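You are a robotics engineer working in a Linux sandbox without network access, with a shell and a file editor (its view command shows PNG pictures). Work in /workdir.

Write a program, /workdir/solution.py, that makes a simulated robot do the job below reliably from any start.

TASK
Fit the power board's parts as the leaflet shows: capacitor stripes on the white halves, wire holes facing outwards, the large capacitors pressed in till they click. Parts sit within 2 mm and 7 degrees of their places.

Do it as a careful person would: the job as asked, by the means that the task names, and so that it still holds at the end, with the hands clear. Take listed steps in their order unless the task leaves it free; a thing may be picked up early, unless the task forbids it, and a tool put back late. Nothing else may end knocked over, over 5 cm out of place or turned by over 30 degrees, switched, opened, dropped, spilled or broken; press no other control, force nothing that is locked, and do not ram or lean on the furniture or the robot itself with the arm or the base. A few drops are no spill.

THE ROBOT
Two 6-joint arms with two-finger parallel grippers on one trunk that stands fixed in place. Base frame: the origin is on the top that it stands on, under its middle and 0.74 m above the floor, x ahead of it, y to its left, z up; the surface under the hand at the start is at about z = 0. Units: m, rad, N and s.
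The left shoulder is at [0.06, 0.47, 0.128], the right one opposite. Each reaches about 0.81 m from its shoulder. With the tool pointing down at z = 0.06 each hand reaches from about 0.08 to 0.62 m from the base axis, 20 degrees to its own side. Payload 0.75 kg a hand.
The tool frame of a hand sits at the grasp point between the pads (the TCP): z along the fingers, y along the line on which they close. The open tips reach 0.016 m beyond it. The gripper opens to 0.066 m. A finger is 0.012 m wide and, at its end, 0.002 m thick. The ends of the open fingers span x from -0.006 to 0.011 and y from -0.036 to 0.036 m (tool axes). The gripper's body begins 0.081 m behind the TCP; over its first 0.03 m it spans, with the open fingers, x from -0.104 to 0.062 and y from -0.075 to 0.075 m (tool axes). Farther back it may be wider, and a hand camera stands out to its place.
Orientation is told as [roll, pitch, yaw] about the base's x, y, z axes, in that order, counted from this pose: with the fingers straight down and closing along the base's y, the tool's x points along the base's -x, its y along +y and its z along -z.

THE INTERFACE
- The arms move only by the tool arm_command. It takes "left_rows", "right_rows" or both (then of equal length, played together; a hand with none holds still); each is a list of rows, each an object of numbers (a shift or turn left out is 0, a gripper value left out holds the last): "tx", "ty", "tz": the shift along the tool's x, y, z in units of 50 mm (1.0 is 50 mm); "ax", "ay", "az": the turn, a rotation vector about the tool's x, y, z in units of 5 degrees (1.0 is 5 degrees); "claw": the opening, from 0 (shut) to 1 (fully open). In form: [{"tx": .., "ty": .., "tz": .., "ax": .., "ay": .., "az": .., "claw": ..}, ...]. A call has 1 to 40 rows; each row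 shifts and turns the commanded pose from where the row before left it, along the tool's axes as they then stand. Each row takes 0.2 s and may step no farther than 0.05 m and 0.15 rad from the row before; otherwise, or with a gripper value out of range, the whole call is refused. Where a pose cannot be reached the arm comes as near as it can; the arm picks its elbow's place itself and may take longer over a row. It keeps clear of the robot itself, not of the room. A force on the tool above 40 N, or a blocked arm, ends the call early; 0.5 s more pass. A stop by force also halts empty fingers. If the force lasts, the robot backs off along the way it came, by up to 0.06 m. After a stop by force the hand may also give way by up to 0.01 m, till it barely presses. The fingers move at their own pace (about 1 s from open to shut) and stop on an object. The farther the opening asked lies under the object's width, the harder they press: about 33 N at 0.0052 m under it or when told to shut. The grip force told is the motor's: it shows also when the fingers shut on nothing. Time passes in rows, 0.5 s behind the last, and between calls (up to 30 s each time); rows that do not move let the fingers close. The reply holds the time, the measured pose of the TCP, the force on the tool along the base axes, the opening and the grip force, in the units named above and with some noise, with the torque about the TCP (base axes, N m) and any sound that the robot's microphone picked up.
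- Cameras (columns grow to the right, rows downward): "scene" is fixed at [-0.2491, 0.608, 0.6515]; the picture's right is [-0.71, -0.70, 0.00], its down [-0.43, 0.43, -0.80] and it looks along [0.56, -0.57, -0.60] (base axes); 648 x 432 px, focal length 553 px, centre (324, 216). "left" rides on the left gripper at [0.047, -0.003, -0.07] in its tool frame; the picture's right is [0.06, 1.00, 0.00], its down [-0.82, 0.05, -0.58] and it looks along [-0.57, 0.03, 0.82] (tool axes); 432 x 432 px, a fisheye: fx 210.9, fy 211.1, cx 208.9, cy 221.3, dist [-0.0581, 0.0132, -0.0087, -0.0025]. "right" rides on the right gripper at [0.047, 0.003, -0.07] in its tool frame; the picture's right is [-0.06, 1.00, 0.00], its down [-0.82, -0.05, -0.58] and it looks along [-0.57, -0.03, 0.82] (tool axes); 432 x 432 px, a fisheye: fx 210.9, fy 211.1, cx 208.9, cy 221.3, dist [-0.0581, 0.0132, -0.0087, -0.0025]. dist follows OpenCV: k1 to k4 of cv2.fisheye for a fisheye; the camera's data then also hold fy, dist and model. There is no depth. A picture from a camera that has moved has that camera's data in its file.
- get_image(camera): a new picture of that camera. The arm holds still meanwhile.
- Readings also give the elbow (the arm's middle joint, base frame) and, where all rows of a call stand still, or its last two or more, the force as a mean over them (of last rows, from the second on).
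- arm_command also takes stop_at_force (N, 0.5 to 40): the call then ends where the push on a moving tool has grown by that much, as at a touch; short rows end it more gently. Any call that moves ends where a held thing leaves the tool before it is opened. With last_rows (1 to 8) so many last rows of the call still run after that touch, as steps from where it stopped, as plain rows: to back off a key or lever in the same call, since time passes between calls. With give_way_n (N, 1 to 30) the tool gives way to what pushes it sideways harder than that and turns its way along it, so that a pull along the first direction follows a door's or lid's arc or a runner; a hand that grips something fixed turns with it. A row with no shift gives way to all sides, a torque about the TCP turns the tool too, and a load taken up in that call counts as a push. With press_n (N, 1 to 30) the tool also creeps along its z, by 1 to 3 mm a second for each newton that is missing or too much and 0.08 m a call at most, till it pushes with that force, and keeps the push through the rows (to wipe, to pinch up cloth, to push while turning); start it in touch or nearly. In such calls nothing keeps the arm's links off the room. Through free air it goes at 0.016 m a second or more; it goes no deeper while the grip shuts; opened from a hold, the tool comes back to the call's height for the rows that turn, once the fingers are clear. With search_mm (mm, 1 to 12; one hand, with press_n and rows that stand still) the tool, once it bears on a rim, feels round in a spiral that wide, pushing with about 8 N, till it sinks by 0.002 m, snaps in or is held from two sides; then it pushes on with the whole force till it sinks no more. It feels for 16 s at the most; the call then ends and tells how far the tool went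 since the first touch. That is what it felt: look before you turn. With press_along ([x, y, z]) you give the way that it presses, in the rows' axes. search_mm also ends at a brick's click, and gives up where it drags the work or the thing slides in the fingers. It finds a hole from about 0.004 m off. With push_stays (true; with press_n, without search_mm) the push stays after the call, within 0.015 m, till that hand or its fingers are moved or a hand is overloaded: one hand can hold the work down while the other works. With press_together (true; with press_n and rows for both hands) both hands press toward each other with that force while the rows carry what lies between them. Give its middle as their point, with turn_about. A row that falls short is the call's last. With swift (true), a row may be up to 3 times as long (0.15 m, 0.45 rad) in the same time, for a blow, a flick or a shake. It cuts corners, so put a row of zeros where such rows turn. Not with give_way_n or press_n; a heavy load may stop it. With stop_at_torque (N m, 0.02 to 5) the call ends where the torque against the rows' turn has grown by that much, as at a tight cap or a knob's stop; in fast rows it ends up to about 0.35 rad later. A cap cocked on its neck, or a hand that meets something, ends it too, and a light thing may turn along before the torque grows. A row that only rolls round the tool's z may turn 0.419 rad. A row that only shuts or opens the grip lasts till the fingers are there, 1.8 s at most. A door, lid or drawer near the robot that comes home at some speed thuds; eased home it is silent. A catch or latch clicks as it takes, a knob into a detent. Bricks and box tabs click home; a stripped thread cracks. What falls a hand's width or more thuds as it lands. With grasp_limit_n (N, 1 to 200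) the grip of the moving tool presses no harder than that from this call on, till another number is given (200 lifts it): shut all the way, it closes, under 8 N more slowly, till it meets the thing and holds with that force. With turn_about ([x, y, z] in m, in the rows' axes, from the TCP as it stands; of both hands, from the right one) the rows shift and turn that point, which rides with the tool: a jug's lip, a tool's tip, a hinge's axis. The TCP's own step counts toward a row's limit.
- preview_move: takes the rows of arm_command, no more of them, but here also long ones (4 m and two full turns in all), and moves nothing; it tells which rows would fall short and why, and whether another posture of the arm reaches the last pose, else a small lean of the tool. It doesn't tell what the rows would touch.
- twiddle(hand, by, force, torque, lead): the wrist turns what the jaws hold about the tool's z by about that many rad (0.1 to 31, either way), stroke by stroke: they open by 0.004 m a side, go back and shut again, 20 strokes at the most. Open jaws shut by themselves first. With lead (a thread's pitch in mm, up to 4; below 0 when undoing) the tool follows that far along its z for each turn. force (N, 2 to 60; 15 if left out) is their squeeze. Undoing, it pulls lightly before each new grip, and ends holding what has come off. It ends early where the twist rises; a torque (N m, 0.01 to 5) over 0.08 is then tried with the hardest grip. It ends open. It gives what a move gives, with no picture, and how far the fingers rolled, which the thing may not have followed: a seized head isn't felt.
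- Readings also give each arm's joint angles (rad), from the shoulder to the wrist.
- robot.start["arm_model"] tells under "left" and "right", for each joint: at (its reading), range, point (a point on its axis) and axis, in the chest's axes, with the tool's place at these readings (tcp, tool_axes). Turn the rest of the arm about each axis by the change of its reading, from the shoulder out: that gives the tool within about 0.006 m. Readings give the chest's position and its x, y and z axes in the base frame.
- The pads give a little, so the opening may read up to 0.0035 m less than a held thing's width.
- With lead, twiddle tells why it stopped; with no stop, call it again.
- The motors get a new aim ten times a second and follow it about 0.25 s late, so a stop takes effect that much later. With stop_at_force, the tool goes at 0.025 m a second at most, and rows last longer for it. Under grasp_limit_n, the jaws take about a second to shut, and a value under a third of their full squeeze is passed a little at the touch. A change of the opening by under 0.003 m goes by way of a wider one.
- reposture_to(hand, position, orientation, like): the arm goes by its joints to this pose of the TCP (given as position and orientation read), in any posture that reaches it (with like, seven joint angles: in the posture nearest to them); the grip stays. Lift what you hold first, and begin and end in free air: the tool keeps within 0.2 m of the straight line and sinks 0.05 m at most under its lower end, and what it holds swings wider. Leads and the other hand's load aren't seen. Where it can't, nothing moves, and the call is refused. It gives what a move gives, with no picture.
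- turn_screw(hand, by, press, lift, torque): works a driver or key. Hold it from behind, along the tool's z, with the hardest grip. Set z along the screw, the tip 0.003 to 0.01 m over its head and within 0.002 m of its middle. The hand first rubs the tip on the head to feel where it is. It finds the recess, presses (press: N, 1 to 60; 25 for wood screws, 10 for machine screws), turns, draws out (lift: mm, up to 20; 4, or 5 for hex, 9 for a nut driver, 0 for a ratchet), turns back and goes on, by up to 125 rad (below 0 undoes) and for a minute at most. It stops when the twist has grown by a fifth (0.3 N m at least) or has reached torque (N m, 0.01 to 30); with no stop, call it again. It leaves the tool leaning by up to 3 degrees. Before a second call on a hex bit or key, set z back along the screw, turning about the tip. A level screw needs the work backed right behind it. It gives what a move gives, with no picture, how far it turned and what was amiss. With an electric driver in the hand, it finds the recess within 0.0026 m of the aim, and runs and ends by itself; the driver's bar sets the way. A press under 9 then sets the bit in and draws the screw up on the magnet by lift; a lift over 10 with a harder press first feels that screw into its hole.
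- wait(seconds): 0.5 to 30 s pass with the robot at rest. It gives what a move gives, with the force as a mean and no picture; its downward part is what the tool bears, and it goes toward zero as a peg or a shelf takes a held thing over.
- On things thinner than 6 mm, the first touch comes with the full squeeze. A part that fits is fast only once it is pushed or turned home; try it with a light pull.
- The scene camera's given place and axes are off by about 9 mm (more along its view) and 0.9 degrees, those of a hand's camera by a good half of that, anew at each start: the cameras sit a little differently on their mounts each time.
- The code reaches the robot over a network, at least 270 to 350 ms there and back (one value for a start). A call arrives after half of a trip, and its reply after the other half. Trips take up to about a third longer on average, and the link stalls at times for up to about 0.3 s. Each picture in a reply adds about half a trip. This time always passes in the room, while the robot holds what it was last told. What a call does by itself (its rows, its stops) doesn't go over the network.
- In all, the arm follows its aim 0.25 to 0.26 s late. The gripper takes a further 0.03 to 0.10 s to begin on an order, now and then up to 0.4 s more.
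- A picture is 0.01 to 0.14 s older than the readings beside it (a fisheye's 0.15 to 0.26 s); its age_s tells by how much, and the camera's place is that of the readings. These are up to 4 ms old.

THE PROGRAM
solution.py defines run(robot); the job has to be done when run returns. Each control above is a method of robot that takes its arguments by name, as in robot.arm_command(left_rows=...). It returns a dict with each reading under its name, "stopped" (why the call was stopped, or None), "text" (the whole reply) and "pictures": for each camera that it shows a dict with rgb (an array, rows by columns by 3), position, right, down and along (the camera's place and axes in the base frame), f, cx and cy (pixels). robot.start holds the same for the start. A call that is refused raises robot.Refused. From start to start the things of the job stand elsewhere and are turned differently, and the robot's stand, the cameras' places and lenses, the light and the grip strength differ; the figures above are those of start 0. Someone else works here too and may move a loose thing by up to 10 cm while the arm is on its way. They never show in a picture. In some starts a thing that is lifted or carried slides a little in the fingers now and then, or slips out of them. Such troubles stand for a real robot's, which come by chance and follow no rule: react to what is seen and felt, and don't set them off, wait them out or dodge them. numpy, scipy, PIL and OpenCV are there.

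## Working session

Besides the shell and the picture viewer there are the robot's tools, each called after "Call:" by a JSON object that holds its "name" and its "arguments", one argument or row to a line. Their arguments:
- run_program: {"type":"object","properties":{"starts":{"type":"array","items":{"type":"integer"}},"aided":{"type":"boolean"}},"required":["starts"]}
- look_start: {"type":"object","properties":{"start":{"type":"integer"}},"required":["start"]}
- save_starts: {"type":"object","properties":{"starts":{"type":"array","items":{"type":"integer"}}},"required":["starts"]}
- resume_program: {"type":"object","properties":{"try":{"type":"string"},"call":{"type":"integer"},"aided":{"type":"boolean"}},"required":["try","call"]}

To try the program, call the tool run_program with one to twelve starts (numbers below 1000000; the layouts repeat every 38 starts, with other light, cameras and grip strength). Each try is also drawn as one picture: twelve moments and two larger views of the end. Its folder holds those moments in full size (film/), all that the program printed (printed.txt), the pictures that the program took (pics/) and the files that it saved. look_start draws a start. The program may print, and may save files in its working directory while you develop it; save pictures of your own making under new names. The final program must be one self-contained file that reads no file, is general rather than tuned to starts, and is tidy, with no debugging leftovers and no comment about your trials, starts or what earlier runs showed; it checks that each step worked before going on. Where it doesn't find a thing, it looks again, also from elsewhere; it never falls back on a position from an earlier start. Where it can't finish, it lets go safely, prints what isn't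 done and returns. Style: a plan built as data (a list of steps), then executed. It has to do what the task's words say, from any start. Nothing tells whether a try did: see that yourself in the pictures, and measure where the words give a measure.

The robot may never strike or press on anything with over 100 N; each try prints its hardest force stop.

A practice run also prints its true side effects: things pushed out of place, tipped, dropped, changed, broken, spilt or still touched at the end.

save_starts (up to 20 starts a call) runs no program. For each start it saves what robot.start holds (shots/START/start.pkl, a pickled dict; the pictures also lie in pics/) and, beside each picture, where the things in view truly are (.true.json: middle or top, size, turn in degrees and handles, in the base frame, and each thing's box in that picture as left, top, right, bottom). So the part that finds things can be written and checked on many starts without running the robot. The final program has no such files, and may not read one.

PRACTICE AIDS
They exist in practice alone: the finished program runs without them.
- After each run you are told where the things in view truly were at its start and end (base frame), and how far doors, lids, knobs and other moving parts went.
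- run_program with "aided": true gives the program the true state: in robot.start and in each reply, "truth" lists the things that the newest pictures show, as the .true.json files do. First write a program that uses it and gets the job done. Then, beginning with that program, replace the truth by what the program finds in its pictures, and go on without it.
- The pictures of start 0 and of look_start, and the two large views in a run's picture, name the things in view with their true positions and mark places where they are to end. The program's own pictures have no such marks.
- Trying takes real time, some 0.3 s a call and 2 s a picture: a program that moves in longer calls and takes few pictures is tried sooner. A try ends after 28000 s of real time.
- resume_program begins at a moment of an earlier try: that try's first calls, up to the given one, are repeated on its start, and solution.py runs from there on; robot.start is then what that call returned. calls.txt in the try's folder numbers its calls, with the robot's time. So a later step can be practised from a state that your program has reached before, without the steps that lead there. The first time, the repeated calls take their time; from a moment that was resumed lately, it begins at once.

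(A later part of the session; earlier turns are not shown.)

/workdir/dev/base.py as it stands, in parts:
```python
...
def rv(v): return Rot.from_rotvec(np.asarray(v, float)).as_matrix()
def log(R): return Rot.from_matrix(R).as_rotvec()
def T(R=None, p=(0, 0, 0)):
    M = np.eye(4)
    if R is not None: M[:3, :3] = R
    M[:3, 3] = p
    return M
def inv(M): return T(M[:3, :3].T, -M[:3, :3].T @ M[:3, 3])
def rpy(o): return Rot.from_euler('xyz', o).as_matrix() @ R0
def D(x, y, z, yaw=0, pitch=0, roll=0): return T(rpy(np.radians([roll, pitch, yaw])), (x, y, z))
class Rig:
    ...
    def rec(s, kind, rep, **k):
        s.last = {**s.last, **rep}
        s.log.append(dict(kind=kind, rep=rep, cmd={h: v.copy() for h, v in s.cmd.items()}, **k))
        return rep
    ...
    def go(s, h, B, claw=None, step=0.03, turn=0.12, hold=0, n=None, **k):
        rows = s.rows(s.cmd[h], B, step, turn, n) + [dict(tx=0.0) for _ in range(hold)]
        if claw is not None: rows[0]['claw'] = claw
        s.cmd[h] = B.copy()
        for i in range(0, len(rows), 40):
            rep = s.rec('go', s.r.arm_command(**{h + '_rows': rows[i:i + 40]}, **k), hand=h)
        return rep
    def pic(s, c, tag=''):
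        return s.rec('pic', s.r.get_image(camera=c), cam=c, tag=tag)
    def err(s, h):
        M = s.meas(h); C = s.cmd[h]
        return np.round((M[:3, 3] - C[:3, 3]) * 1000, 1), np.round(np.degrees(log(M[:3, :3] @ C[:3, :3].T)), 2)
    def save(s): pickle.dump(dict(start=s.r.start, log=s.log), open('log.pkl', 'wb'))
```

View /workdir/runs/006_start0/film.png

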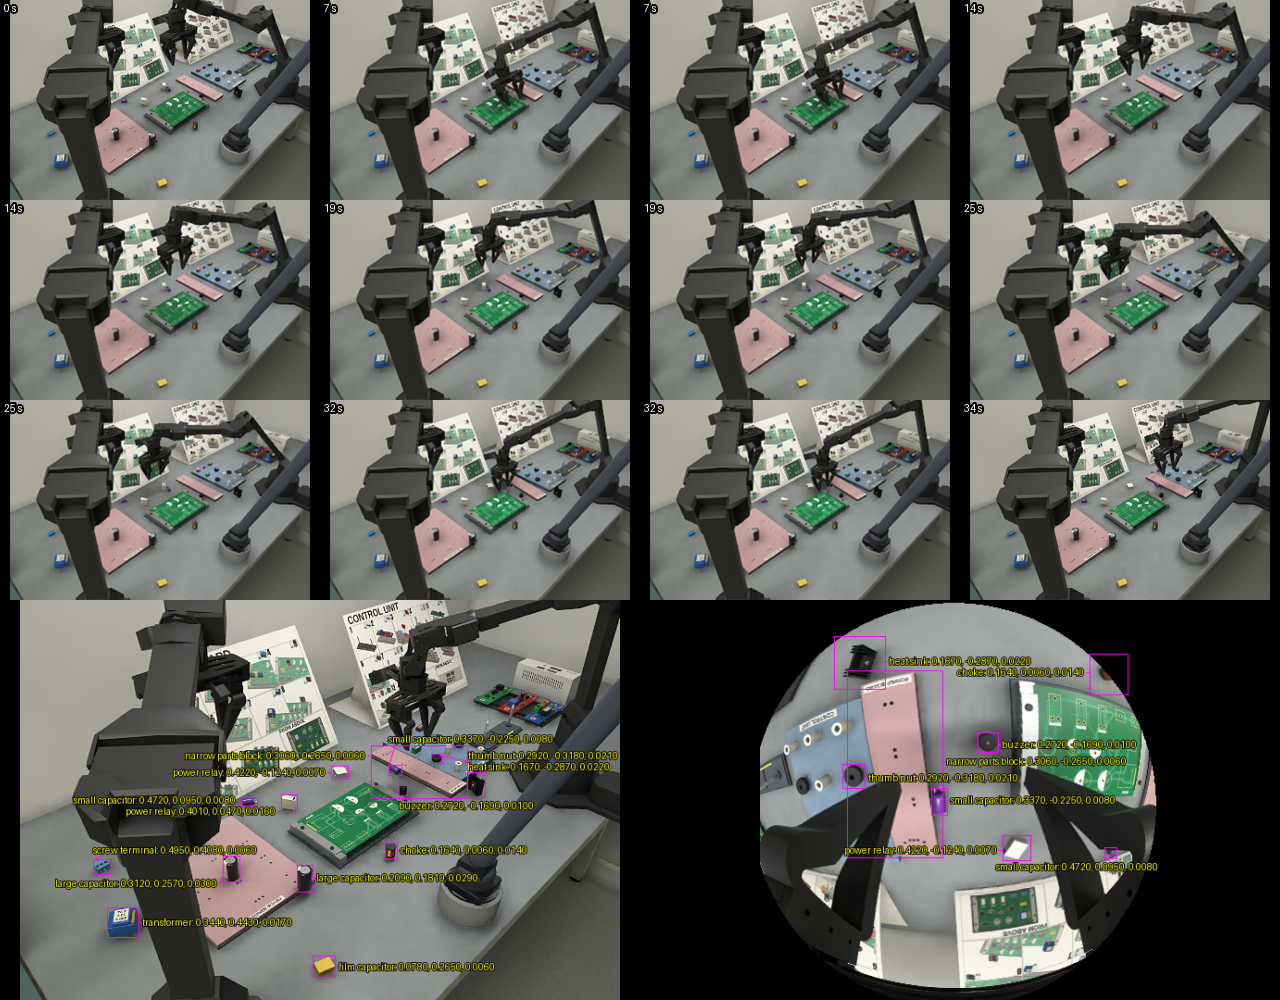

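```bash
cd /workdir; cat > tmp/mont.py <<'E'
import sys,cv2,numpy as np
def mont(files,k=2,cols=2,out='/workdir/tmp/m.png',crop=None):
    ims=[]
    for f in files:
        im=cv2.imread(f) if isinstance(f,str) else f
        if crop: im=im[crop[1]:crop[3],crop[0]:crop[2]]
        ims.append(cv2.resize(im,None,fx=k,fy=k,interpolation=cv2.INTER_CUBIC) if k!=1 else im)
    H=max(i.shape[0] for i in ims);W=max(i.shape[1] for i in ims)
    ims=[cv2.copyMakeBorder(i,0,H-i.shape[0],0,W-i.shape[1],0) for i in ims]
    while len(ims)%cols: ims.append(np.zeros_like(ims[0]))
    cv2.imwrite(out,np.vstack([np.hstack(ims[i:i+cols]) for i in range(0,len(ims),cols)]))
if __name__=='__main__':
    mont(sys.argv[3:],float(sys.argv[1]),int(sys.argv[2]))
E
cd runs/006_start0/pics; python3 /workdir/tmp/mont.py 2 2 004_right.png 007_right.png 009_right.png 011_right.png; cp /workdir/tmp/m.png /workdir/tmp/m1.png; python3 - <<'E'
import sys; sys.path.insert(0,'/workdir/tmp')
from mont import *
mont([cv2.imread(f)[::-1,::-1] for f in ('021_right.png','023_right.png','026_right.png','028_right.png')],2,2)
E
```

```text
(no output)
```

View /workdir/tmp/m1.png

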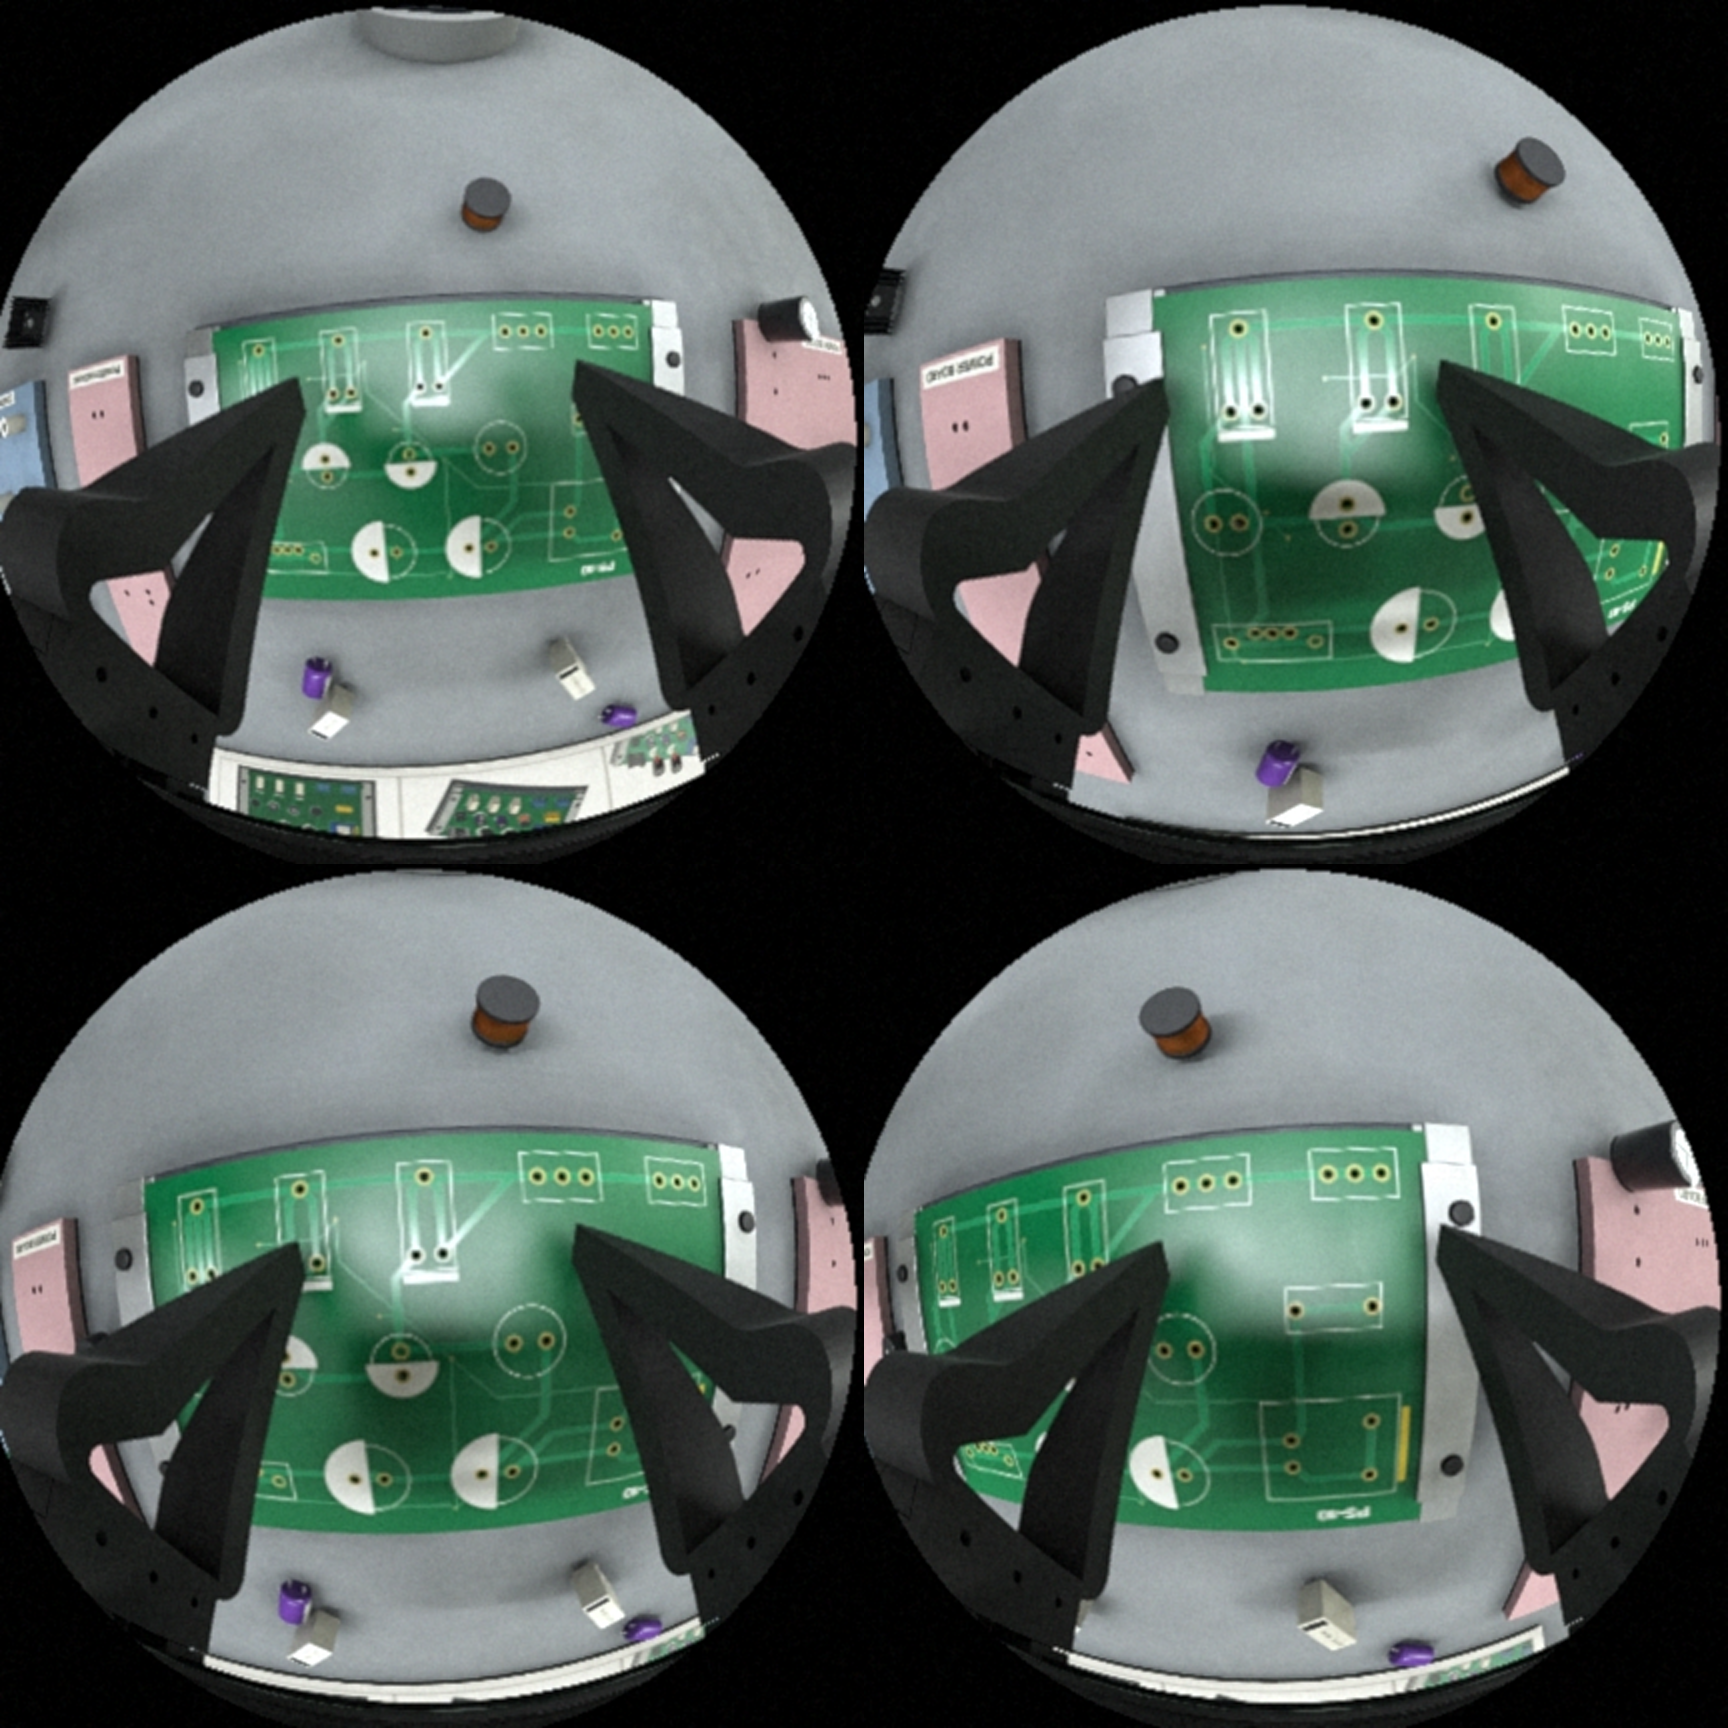

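View /workdir/tmp/m.png

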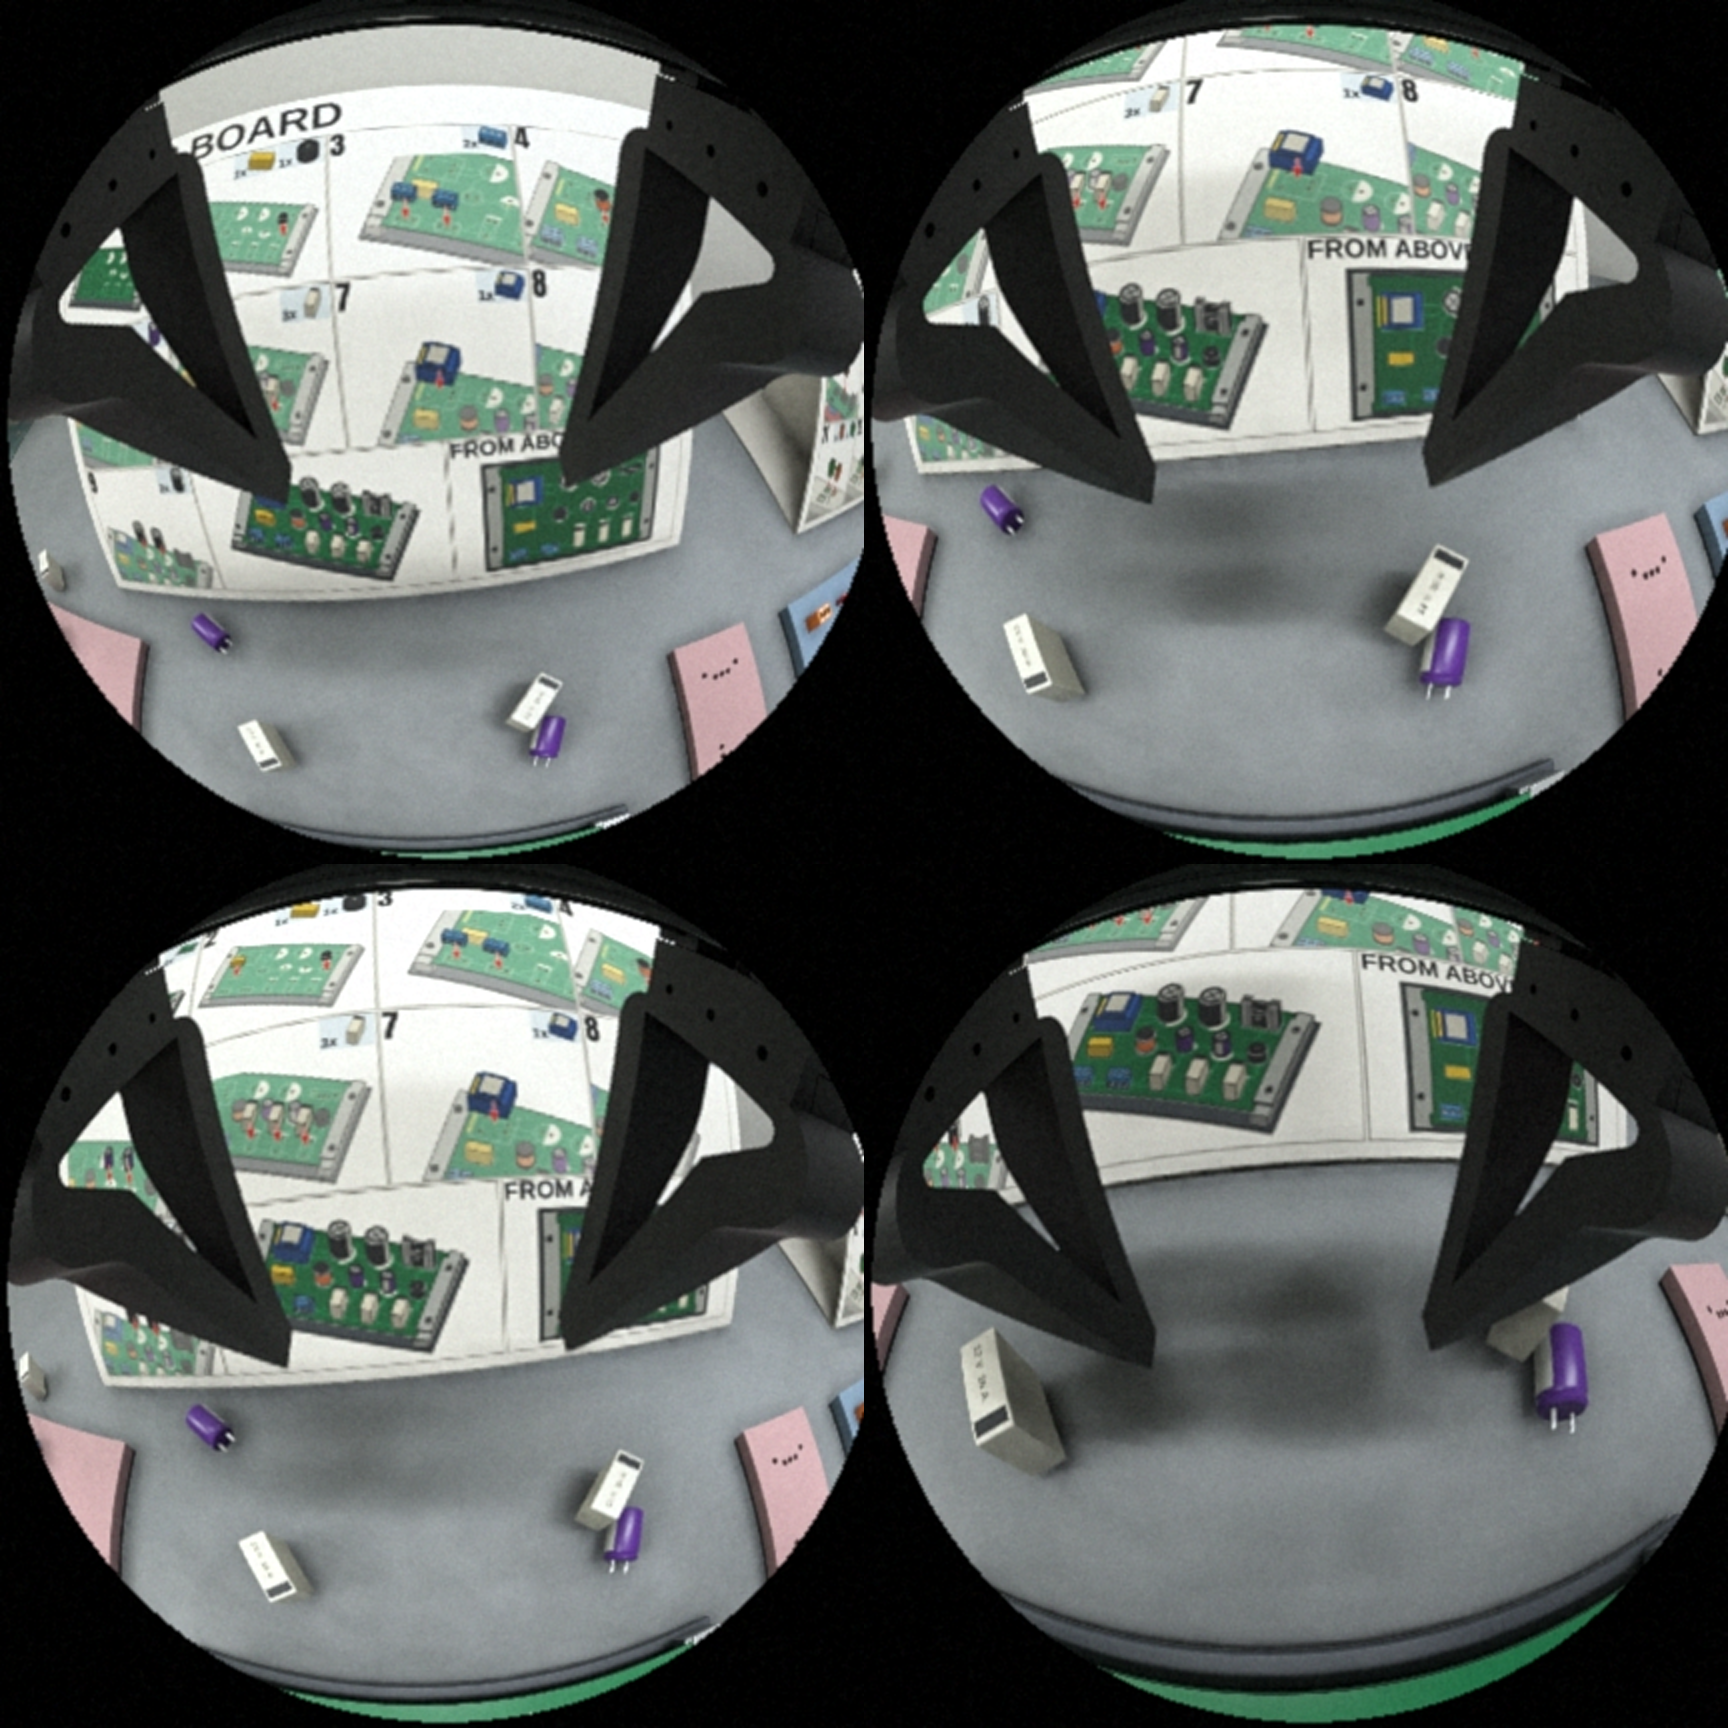

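```bash
cd /workdir/dev; cat > kin.py <<'E'
SIDE = {'left': 1.0, 'right': -1.0}
UPPER, BEND, FORE, HAND = np.hypot(0.3, 0.06), np.arctan2(0.06, 0.3), 0.3, 0.2
LO = np.array([-3.054, -1.815, 0.035, -3.054, -1.833, -3.054]); HI = np.array([3.054, 1.222, 3.107, 3.054, 2.199, 3.054])
def rx(a): c, s = np.cos(a), np.sin(a); return np.array([[1, 0, 0], [0, c, -s], [0, s, c]])
def ry(a): c, s = np.cos(a), np.sin(a); return np.array([[c, 0, s], [0, 1, 0], [-s, 0, c]])
def rz(a): c, s = np.cos(a), np.sin(a); return np.array([[c, -s, 0], [s, c, 0], [0, 0, 1]])
def chain(h, q):
    g = -SIDE[h]
    S = np.array([0.06, 0.47 * SIDE[h], 0.128])
    A = rz(g * q[0]); B = A @ ry(q[1]); E = S + B @ [0.06, 0, 0.3]
    C = B @ ry(q[2]); W = E + C[:, 2] * FORE
    F = C @ rz(g * q[3]); G = F @ ry(q[4]); R = G @ rz(g * q[5])
    return T(R, W + R[:, 2] * HAND), np.array([S, S, E, W, W, W]), np.array([g * A[:, 2], B[:, 1], C[:, 1], g * C[:, 2], F[:, 1], g * G[:, 2]])
def fk(h, q): return chain(h, q)[0]
def jac(h, q):
    M, P, A = chain(h, q)
    return np.vstack([np.cross(A, M[:3, 3] - P).T, A.T])
def ik(h, M, flip=False):
    g = -SIDE[h]
    w = M[:3, 3] - M[:3, 2] * HAND - [0.06, 0.47 * SIDE[h], 0.128]
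    a = np.arctan2(w[1], w[0]); r = np.hypot(w[0], w[1]); d = np.linalg.norm(w)
    c = (d * d - UPPER ** 2 - FORE ** 2) / (2 * UPPER * FORE)
    if abs(c) > 1: return None
    e = np.arccos(c); s = np.arctan2(r, w[2]) - np.arctan2(FORE * np.sin(e), UPPER + FORE * c)
    X = (rz(a) @ ry(s + e)).T @ M[:3, :3]
    k = -1.0 if flip else 1.0
    return np.array([g * a, s - BEND, e + BEND, g * np.arctan2(k * X[1, 2], k * X[0, 2]), k * np.arccos(np.clip(X[2, 2], -1, 1)), g * np.arctan2(k * X[2, 1], -k * X[2, 0])])
def q6(q): return np.array(q)[[0, 1, 3, 4, 5, 6]]
E
cat > t1.py <<'E'
exec(open('base.py').read()); exec(open('kin.py').read())
np.set_printoptions(precision=4,suppress=True,linewidth=200)
L=pickle.load(open('../runs/006_start0/log.pkl','rb'))
for h in SIDE:
    m=L['start']['arm_model'][h]; M=fk(h,q6(m['at'])); print(M[:3,3]-m['tcp']-[0,0,.128], log(M[:3,:3]@np.array(m['tool_axes'])), ik(h,M)-q6(m['at']))
h='right'
for e in L['log']:
    r=e['rep']
    if e['kind']=='go':
        q=q6(r[h+'_joint angles']); M=T(rpy(r[h+'_orientation']),r[h+'_position']); qc=ik(h,e['cmd'][h]); qm=ik(h,M)
        tau=jac(h,qm).T@np.r_[r[h+'_contact_force'],r[h+'_wrist_torque']]
        print((qm-q)*1e3,'cmd-q',None if qc is None else np.round((qc-qm)*1e3,1),'tau',np.round(tau,2))
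    else:
        p=r['pictures'][h]; C=T(np.array([p['right'],p['down'],p['along']]).T,p['position'])
        X=inv(M)@C; print('      cam',X[:3,3],X[:3,2],p['age_s'],r['taken'])
E
python3 t1.py
```

```text
[ 0.0003 -0.0003 -0.0003] [-0.      0.0009 -0.0009] [ 0. -0.  0. -0. -0.  0.]
[ 0.0001  0.0004 -0.0005] [0.0001 0.0007 0.0009] [ 0.  0. -0.  0.  0.  0.]
[-0.7281 -1.4548  2.4122 -0.6827 -0.0547  1.1828] cmd-q [  1.9 -25.1  10.9  -1.3  -4.2   4. ] tau [-0.47  0.03 -2.36 -0.16 -2.05 -0.01]
      cam [ 0.0473  0.0023 -0.0684] [-0.5744 -0.0361  0.8178] 0.21 
[-0.2392  0.0903 -2.1719  0.2151  2.8002  1.3026] cmd-q [-1.7 15.8 -6.1  2.   3.1 -1.3] tau [ 0.73 -0.11  1.01  0.09  0.87  0.05]
      cam [ 0.0466  0.0021 -0.0684] [-0.5748 -0.0351  0.8176] 0.193 
[ 0.1077 -1.5991  0.0055 -1.7328  0.9307  1.165 ] cmd-q [ -5.7 -13.6   3.6  -3.9  -3.2  -3.7] tau [-0.38  0.11 -2.11  0.27 -1.53  0.02]
      cam [ 0.0468  0.0022 -0.0687] [-0.5745 -0.0347  0.8177] 0.203 
[-0.7604 -0.5571  1.3414 -0.1559  0.7359 -0.5186] cmd-q [ 0.8  8.5 -5.6  1.8  4.1  4.1] tau [ 0.81  0.41  2.13 -0.15  1.55 -0.02]
      cam [ 0.0468  0.0024 -0.0686] [-0.5745 -0.0355  0.8177] 0.217 
[ 0.1152 -2.474   3.1085 -1.7971 -1.7069  1.2878] cmd-q [ -3.1 -16.9  42.8   3.  -16.5  -8.3] tau [ 0.15  1.08  2.44 -0.38  2.32  0.01]
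      cam [ 0.0466  0.0021 -0.0686] [-0.5732 -0.0353  0.8186] 0.197 
[-0.0486 -1.4147  0.8865  0.3878 -0.0656  1.2772] cmd-q [  0.9  -9.9 -19.7  -2.4  14.9  -4.4] tau [-0.51  0.89 -0.83 -0.15 -1.49  0.03]
      cam [ 0.0477  0.0024 -0.0685] [-0.5752 -0.0356  0.8173] 0.2 
[ 0.0758 -1.7632  1.6532 -1.3048 -0.1235 -0.0042] cmd-q [  7.2  -7.  -13.5 -10.6   1.8   2.5] tau [-0.78  0.78 -0.23 -0.26 -0.6  -0.02]
      cam [ 0.0478  0.0026 -0.0687] [-0.574  -0.0351  0.8182] 0.205 
[ 1.2517 -1.1854  1.0081 -0.4139  0.9018  2.426 ] cmd-q [ 8.2 -4.5 -8.9 -5.8  1.7  6.2] tau [ 0.26 -0.23 -2.04 -0.03 -1.46 -0.04]
      cam [ 0.0476  0.0021 -0.0685] [-0.5741 -0.0349  0.818 ] 0.216 
[ 0.1505  3.4975 -9.8332 -0.3979  5.7264  1.2722] cmd-q None tau [-0.64  0.25  0.37 -0.14  0.43 -0.02]
      cam [ 0.0481  0.0022 -0.069 ] [-0.5748 -0.0346  0.8176] 0.212 
[-0.203  -5.0305  4.2931 -1.2977 -1.4869  2.0891] cmd-q [  28.7  176.4 -424.9  -24.4  215.3    2.2] tau [ 0.26 -1.23 -3.33 -0.08 -2.82 -0.01]
      cam [ 0.0476  0.0025 -0.0685] [-0.5735 -0.0351  0.8185] 0.189 
[ -0.1556 -17.2751  30.2348  -0.8162 -15.4558   3.886 ] cmd-q None tau [ 0.29 -0.86 -0.09  0.15  0.6  -0.  ]
      cam [ 0.0473  0.0025 -0.0682] [-0.5745 -0.0354  0.8177] 0.22 
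[ 0.129  -1.8657  3.3951 -0.3223  0.0368  1.7276] cmd-q None tau [ 0.18 -0.74 -2.99 -0.04 -2.72  0.04]
      cam [ 0.0475  0.0026 -0.0685] [-0.5744 -0.0349  0.8178] 0.22 
[ 0.3144 -2.4164  1.551  -0.2059 -0.7531  0.0247] cmd-q [  81.6  184.9 -472.8  -83.8  328.1  194.9] tau [  3.1  -11.79 -13.28   0.97  -3.98  -0.24]
      cam [ 0.0476  0.0019 -0.0684] [-0.5739 -0.0364  0.8181] 0.195 
[-0.19   -1.5254  1.727  -1.2763 -0.3532  0.6191] cmd-q [ 141.7  249.6 -584.9  -70.7  267.   161.9] tau [ 0.25  0.83  0.25  0.17 -0.44  0.04]
```

```bash
cd /workdir/dev; cat > e2.py <<'E'
def run(robot):
    g = Rig(robot); h = 'right'
    B = D(0.27, -0.05, 0.12, 30, 0); q0 = ik(h, B)
    g.go(h, B, hold=2)
    for i in range(4): g.rec('wait', robot.wait(seconds=0.5))
    g.pic(h); g.rec('wait', robot.wait(seconds=3)); g.pic(h)
    sg = np.array([1, 1, -1, 1, 1, 1.])
    a = list(range(3, 40, 3)); seq = a + [39 - x for x in a] + [-x for x in a] + [-39 + x for x in a] + a[:7]
    for v in seq:
        g.go(h, fk(h, q0 + sg * v * 1e-3), n=1)
    for i in range(4): g.rec('wait', robot.wait(seconds=0.5))
    for v in (40, -40, 0, 40, 0, -40, 20, -20, 20):
        g.go(h, fk(h, q0 + sg * v * 1e-3), n=1)
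        for i in range(2): g.rec('wait', robot.wait(seconds=0.5))
    g.save()
E
cat base.py kin.py e2.py > ../solution.py
```

```text
(no output)
```

Call:
{"name": "run_program", "arguments": {
  "starts": [0],
  "aided": true
}}

```text
start 0: the program crashed; ended at 83 s after 75 calls; force stops 0; side effects: none; picture: runs/007_start0/film.png
truly, at the start (base frame, m): buzzer middle [0.272, -0.169, 0.01], turned -128.0 degrees; film capacitor middle [0.078, 0.265, 0.006], turned -108.0 degrees; screw terminal middle [0.495, 0.408, 0.006], turned -89.0 degrees; screw terminal middle [0.423, 0.254, 0.019], turned 36.0 degrees; choke middle [0.164, 0.006, 0.014], turned 80.0 degrees; small capacitor middle [0.404, -0.099, 0.008], turned 71.0 degrees; small capacitor middle [0.472, 0.095, 0.008], turned -31.0 degrees; power relay middle [0.428, -0.093, 0.016], turned -129.0 degrees; power relay middle [0.401, 0.047, 0.016], turned 122.0 degrees; power relay middle [0.485, 0.291, 0.016], turned 133.0 degrees; transformer middle [0.344, 0.443, 0.017], turned 58.0 degrees; heat sink middle [0.167, -0.287, 0.022], turned 161.0 degrees; large capacitor middle [0.312, 0.257, 0.03], turned 82.0 degrees; large capacitor middle [0.209, 0.181, 0.029], turned 27.0 degrees; power board holder middle [0.275, -0.02, 0.014], turned -90.0 degrees; wide parts block middle [0.332, 0.258, 0.006], turned -90.0 degrees
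truly, at the end (base frame, m): buzzer middle [0.272, -0.169, 0.01], turned -128.0 degrees; film capacitor middle [0.078, 0.265, 0.006], turned -108.0 degrees; screw terminal middle [0.495, 0.408, 0.006], turned -89.0 degrees; screw terminal middle [0.423, 0.254, 0.019], turned 36.0 degrees; choke middle [0.164, 0.006, 0.014], turned 80.0 degrees; small capacitor middle [0.404, -0.099, 0.008], turned 71.0 degrees; small capacitor middle [0.472, 0.095, 0.008], turned -31.0 degrees; power relay middle [0.428, -0.093, 0.016], turned -129.0 degrees; power relay middle [0.401, 0.047, 0.016], turned 122.0 degrees; power relay middle [0.485, 0.291, 0.016], turned 133.0 degrees; transformer middle [0.344, 0.443, 0.017], turned 58.0 degrees; heat sink middle [0.167, -0.287, 0.022], turned 161.0 degrees; large capacitor middle [0.312, 0.257, 0.03], turned 82.0 degrees; large capacitor middle [0.209, 0.181, 0.029], turned 27.0 degrees; power board holder middle [0.275, -0.02, 0.014], turned -90.0 degrees; narrow parts block middle [0.325, -0.215, 0.006], turned -90.0 degrees
Traceback (most recent call last):
  File "solution.py", line 85, in run
    g.go(h, fk(h, q0 + sg * v * 1e-3), n=1)
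    ~~~~^^^^^^^^^^^^^^^^^^^^^^^^^^^^^^^^^^^
  File "solution.py", line 37, in go
    rep = s.rec('go', s.r.arm_command(**{h + '_rows': rows[i:i + 40]}, **k), hand=h)
                      ~~~~~~~~~~~~~~~^^^^^^^^^^^^^^^^^^^^^^^^^^^^^^^^^^^^^^
Refused: row 1 steps farther than a row can; nothing moved
```

```bash
cd /workdir/dev; cat > t2.py <<'E'
exec(open('base.py').read()); exec(open('kin.py').read())
import sys,glob
np.set_printoptions(precision=1,suppress=True,linewidth=200,floatmode='fixed')
L=pickle.load(open(sorted(glob.glob('../runs/*/log.pkl'))[-1],'rb'))
h='right'; q0=ik(h,L['log'][0]['cmd'][h])
f=lambda v,p=1:' '.join(f'{x:6.{p}f}' for x in v)
for e in L['log']:
    r=e['rep']
    if e['kind']!='pic':
        q=q6(r[h+'_joint angles']); M=T(rpy(r[h+'_orientation']),r[h+'_position']); qc=ik(h,e['cmd'][h]); qm=ik(h,M)
        print(e['kind'][0],r['clock'],'%5.0f'%((qc-q0)[0]*1e3),'|',f((qm-q0)*1e3),'|',f((q-q0)*1e3,0),'|',f(r[h+'_contact_force']))
    else:
        p=r['pictures'][h]; print(p['position'],p['along']*1e3)
E
python3 t2.py
```

```text
g 1.7     0 |   -1.9   25.1  -10.9    1.3    4.2   -4.0 |     -1     27    -13      2      4     -5 |    5.6    9.7    0.8
[ 0.2 -0.0  0.2] [ 567.1  -48.0 -822.3]
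g 4.3  -111 | -109.4  141.6   -0.5  368.2   79.0 -125.9 |   -109    142      2    368     76   -127 |   -3.5   -4.0    0.2
[ 0.2 -0.0  0.2] [ 183.6  -26.2 -982.7]
g 6.8  -177 | -171.1   45.9  384.7  361.3 -144.8 -278.0 |   -171     48    385    363   -146   -279 |    4.5    7.2   -1.5
[ 0.2 -0.1  0.1] [ 164.6  -44.2 -985.3]
g 8.9  -111 | -111.9  195.0   87.0  367.8  -47.0 -179.7 |   -111    196     86    368    -48   -179 |   -4.9   -7.2    0.2
[ 0.2 -0.0  0.1] [ 180.4  -28.9 -983.1]
g 11.0   -57 |  -54.1  474.0 -440.2  382.2  163.5  -34.9 |    -54    477   -443    384    165    -36 |   -4.8  -11.8   -0.5
[0.2 0.0 0.1] [ 180.8  -30.5 -983.0]
g 13.9   -53 |  -54.2   91.1 -251.5    2.4  175.2  -48.9 |    -54     93   -252      2    175    -50 |    4.0    5.5   -1.2
[ 0.3 -0.0  0.3] [ 567.6  -48.2 -822.0]
g 17.1  -375 | -382.1    1.7  -88.7 -169.3  -84.9 -378.2 |   -382      4    -90   -168    -85   -378 |    3.8    1.2   -0.9
[ 0.4 -0.1  0.2] [ 752.5  -41.5 -657.3]
g 19.4  -371 | -378.9   -0.7  161.7 -119.4 -273.9 -349.7 |   -380      1    161   -119   -275   -352 |    5.9    5.7    0.6
[ 0.4 -0.1  0.2] [ 698.4  -40.4 -714.5]Traceback (most recent call last):
  File "/workdir/dev/t2.py", line 11, in <module>
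    print(e['kind'][0],r['clock'],'%5.0f'%((qc-q0)[0]*1e3),'|',f((qm-q0)*1e3),'|',f((q-q0)*1e3,0),'|',f(r[h+'_contact_force']))
                                            ~~^~~
TypeError: unsupported operand type(s) for -: 'NoneType' and 'float'
```

```bash
cd /workdir/dev; cat >> base.py <<'E'
def run(robot):
    g = Rig(robot)
    try: main(g)
    finally: g.save()
E
cat > e2.py <<'E'
def fric(g):
    h = 'right'; robot = g.r
    B = D(0.27, -0.05, 0.12, 30, 0); q0 = ik(h, B)
    g.go(h, B, hold=2)
    for i in range(3): g.rec('wait', robot.wait(seconds=0.5))
    g.pic(h); g.rec('wait', robot.wait(seconds=3)); g.pic(h)
    sg = np.array([1, 1, -1, 1, 1, 1.])
    a = list(range(4, 33, 4)); seq = a + [32 - x for x in a] + [-x for x in a] + [-32 + x for x in a] + a[:5]
    for v in seq:
        g.go(h, fk(h, q0 + sg * v * 1e-3), n=1)
    for i in range(3): g.rec('wait', robot.wait(seconds=0.5))
    for v in (40, -40, 0, 40, 0, -40, 20, -20, 20):
        g.go(h, fk(h, q0 + sg * v * 1e-3))
        for i in range(2): g.rec('wait', robot.wait(seconds=0.5))
def ok(h, M):
    q = ik(h, M); return q is not None and np.all(q > LO + 0.08) and np.all(q < HI - 0.08) and q[2] > 0.35 and q[4] > 0.25
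def calib(g, h):
    rng = np.random.default_rng(1); o = 'left' if h == 'right' else 'right'
    g.go(o, D(0.33, 0.40 * SIDE[o], 0.25)); g.go(h, D(0.27, 0.1 * SIDE[h], 0.2))
    n = 0; yaw = 0
    while n < 36:
        yaw = -SIDE[h] * (60 + 110 * np.sin(n / 36 * 2 * np.pi - 0.6)) + rng.uniform(-15, 15)
        R = rz(np.radians(yaw)) @ rpy(np.radians([rng.uniform(-25, 25), rng.uniform(-25, 35), 0]))
        aim = np.array([0.275 + rng.uniform(-.05, .05), -0.02 + rng.uniform(-.07, .07), 0.02])
        a = R @ [-0.45, 0, 0.89]; d = rng.uniform(0.06, 0.16)
        B = T(R, aim - a * d)
        if B[2, 3] < 0.085 or a[2] > -0.55: continue
        A = g.cmd[h]; w = log(A[:3, :3].T @ R)
        P = [T(A[:3, :3] @ rv(w * t), A[:3, 3] * (1 - t) + B[:3, 3] * t) for t in np.linspace(0, 1, 9)]
        if not all(ok(h, M) for M in P[1:]): continue
        if np.abs(np.diff([ik(h, M) for M in P], axis=0)).max() > 0.5: continue
        g.go(h, B, hold=3, claw=1.0 if n % 3 else rng.uniform(0, 1)); g.pic(h); n += 1
        print(n, g.err(h))
def main(g):
    x = g.r.start['right_position']
    if x[2] > 0.23: fric(g)
    else: calib(g, 'right' if x[1] > 0 else 'left')
E
cat base.py kin.py e2.py > ../solution.py; python3 - <<'E'
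import pickle
for s in (0,9,10): print(pickle.load(open(f'/workdir/shots/{s}/start.pkl','rb'))['right_position'])
E
cat > dry.py <<'E'
import sys,pickle,runpy
class R:
    def __init__(s,n): s.start=pickle.load(open(f'/workdir/shots/{n}/start.pkl','rb')); s.n=0
    def __getattr__(s,k):
        def f(**a): s.n+=1; return dict(s.start)
        return f
import io,contextlib
for n in sys.argv[1:]:
    r=R(n)
    with contextlib.redirect_stdout(io.StringIO()): runpy.run_path('/workdir/solution.py')['run'](r)
    print(n,r.n)
E
timeout 100 python3 dry.py 0 9 10; rm -f log.pkl
```

```text
[0.2878, -0.0191, 0.2363]
[0.2887, 0.0087, 0.2132]
[0.2887, -0.0059, 0.2133]
0 74
9 74
10 74
```

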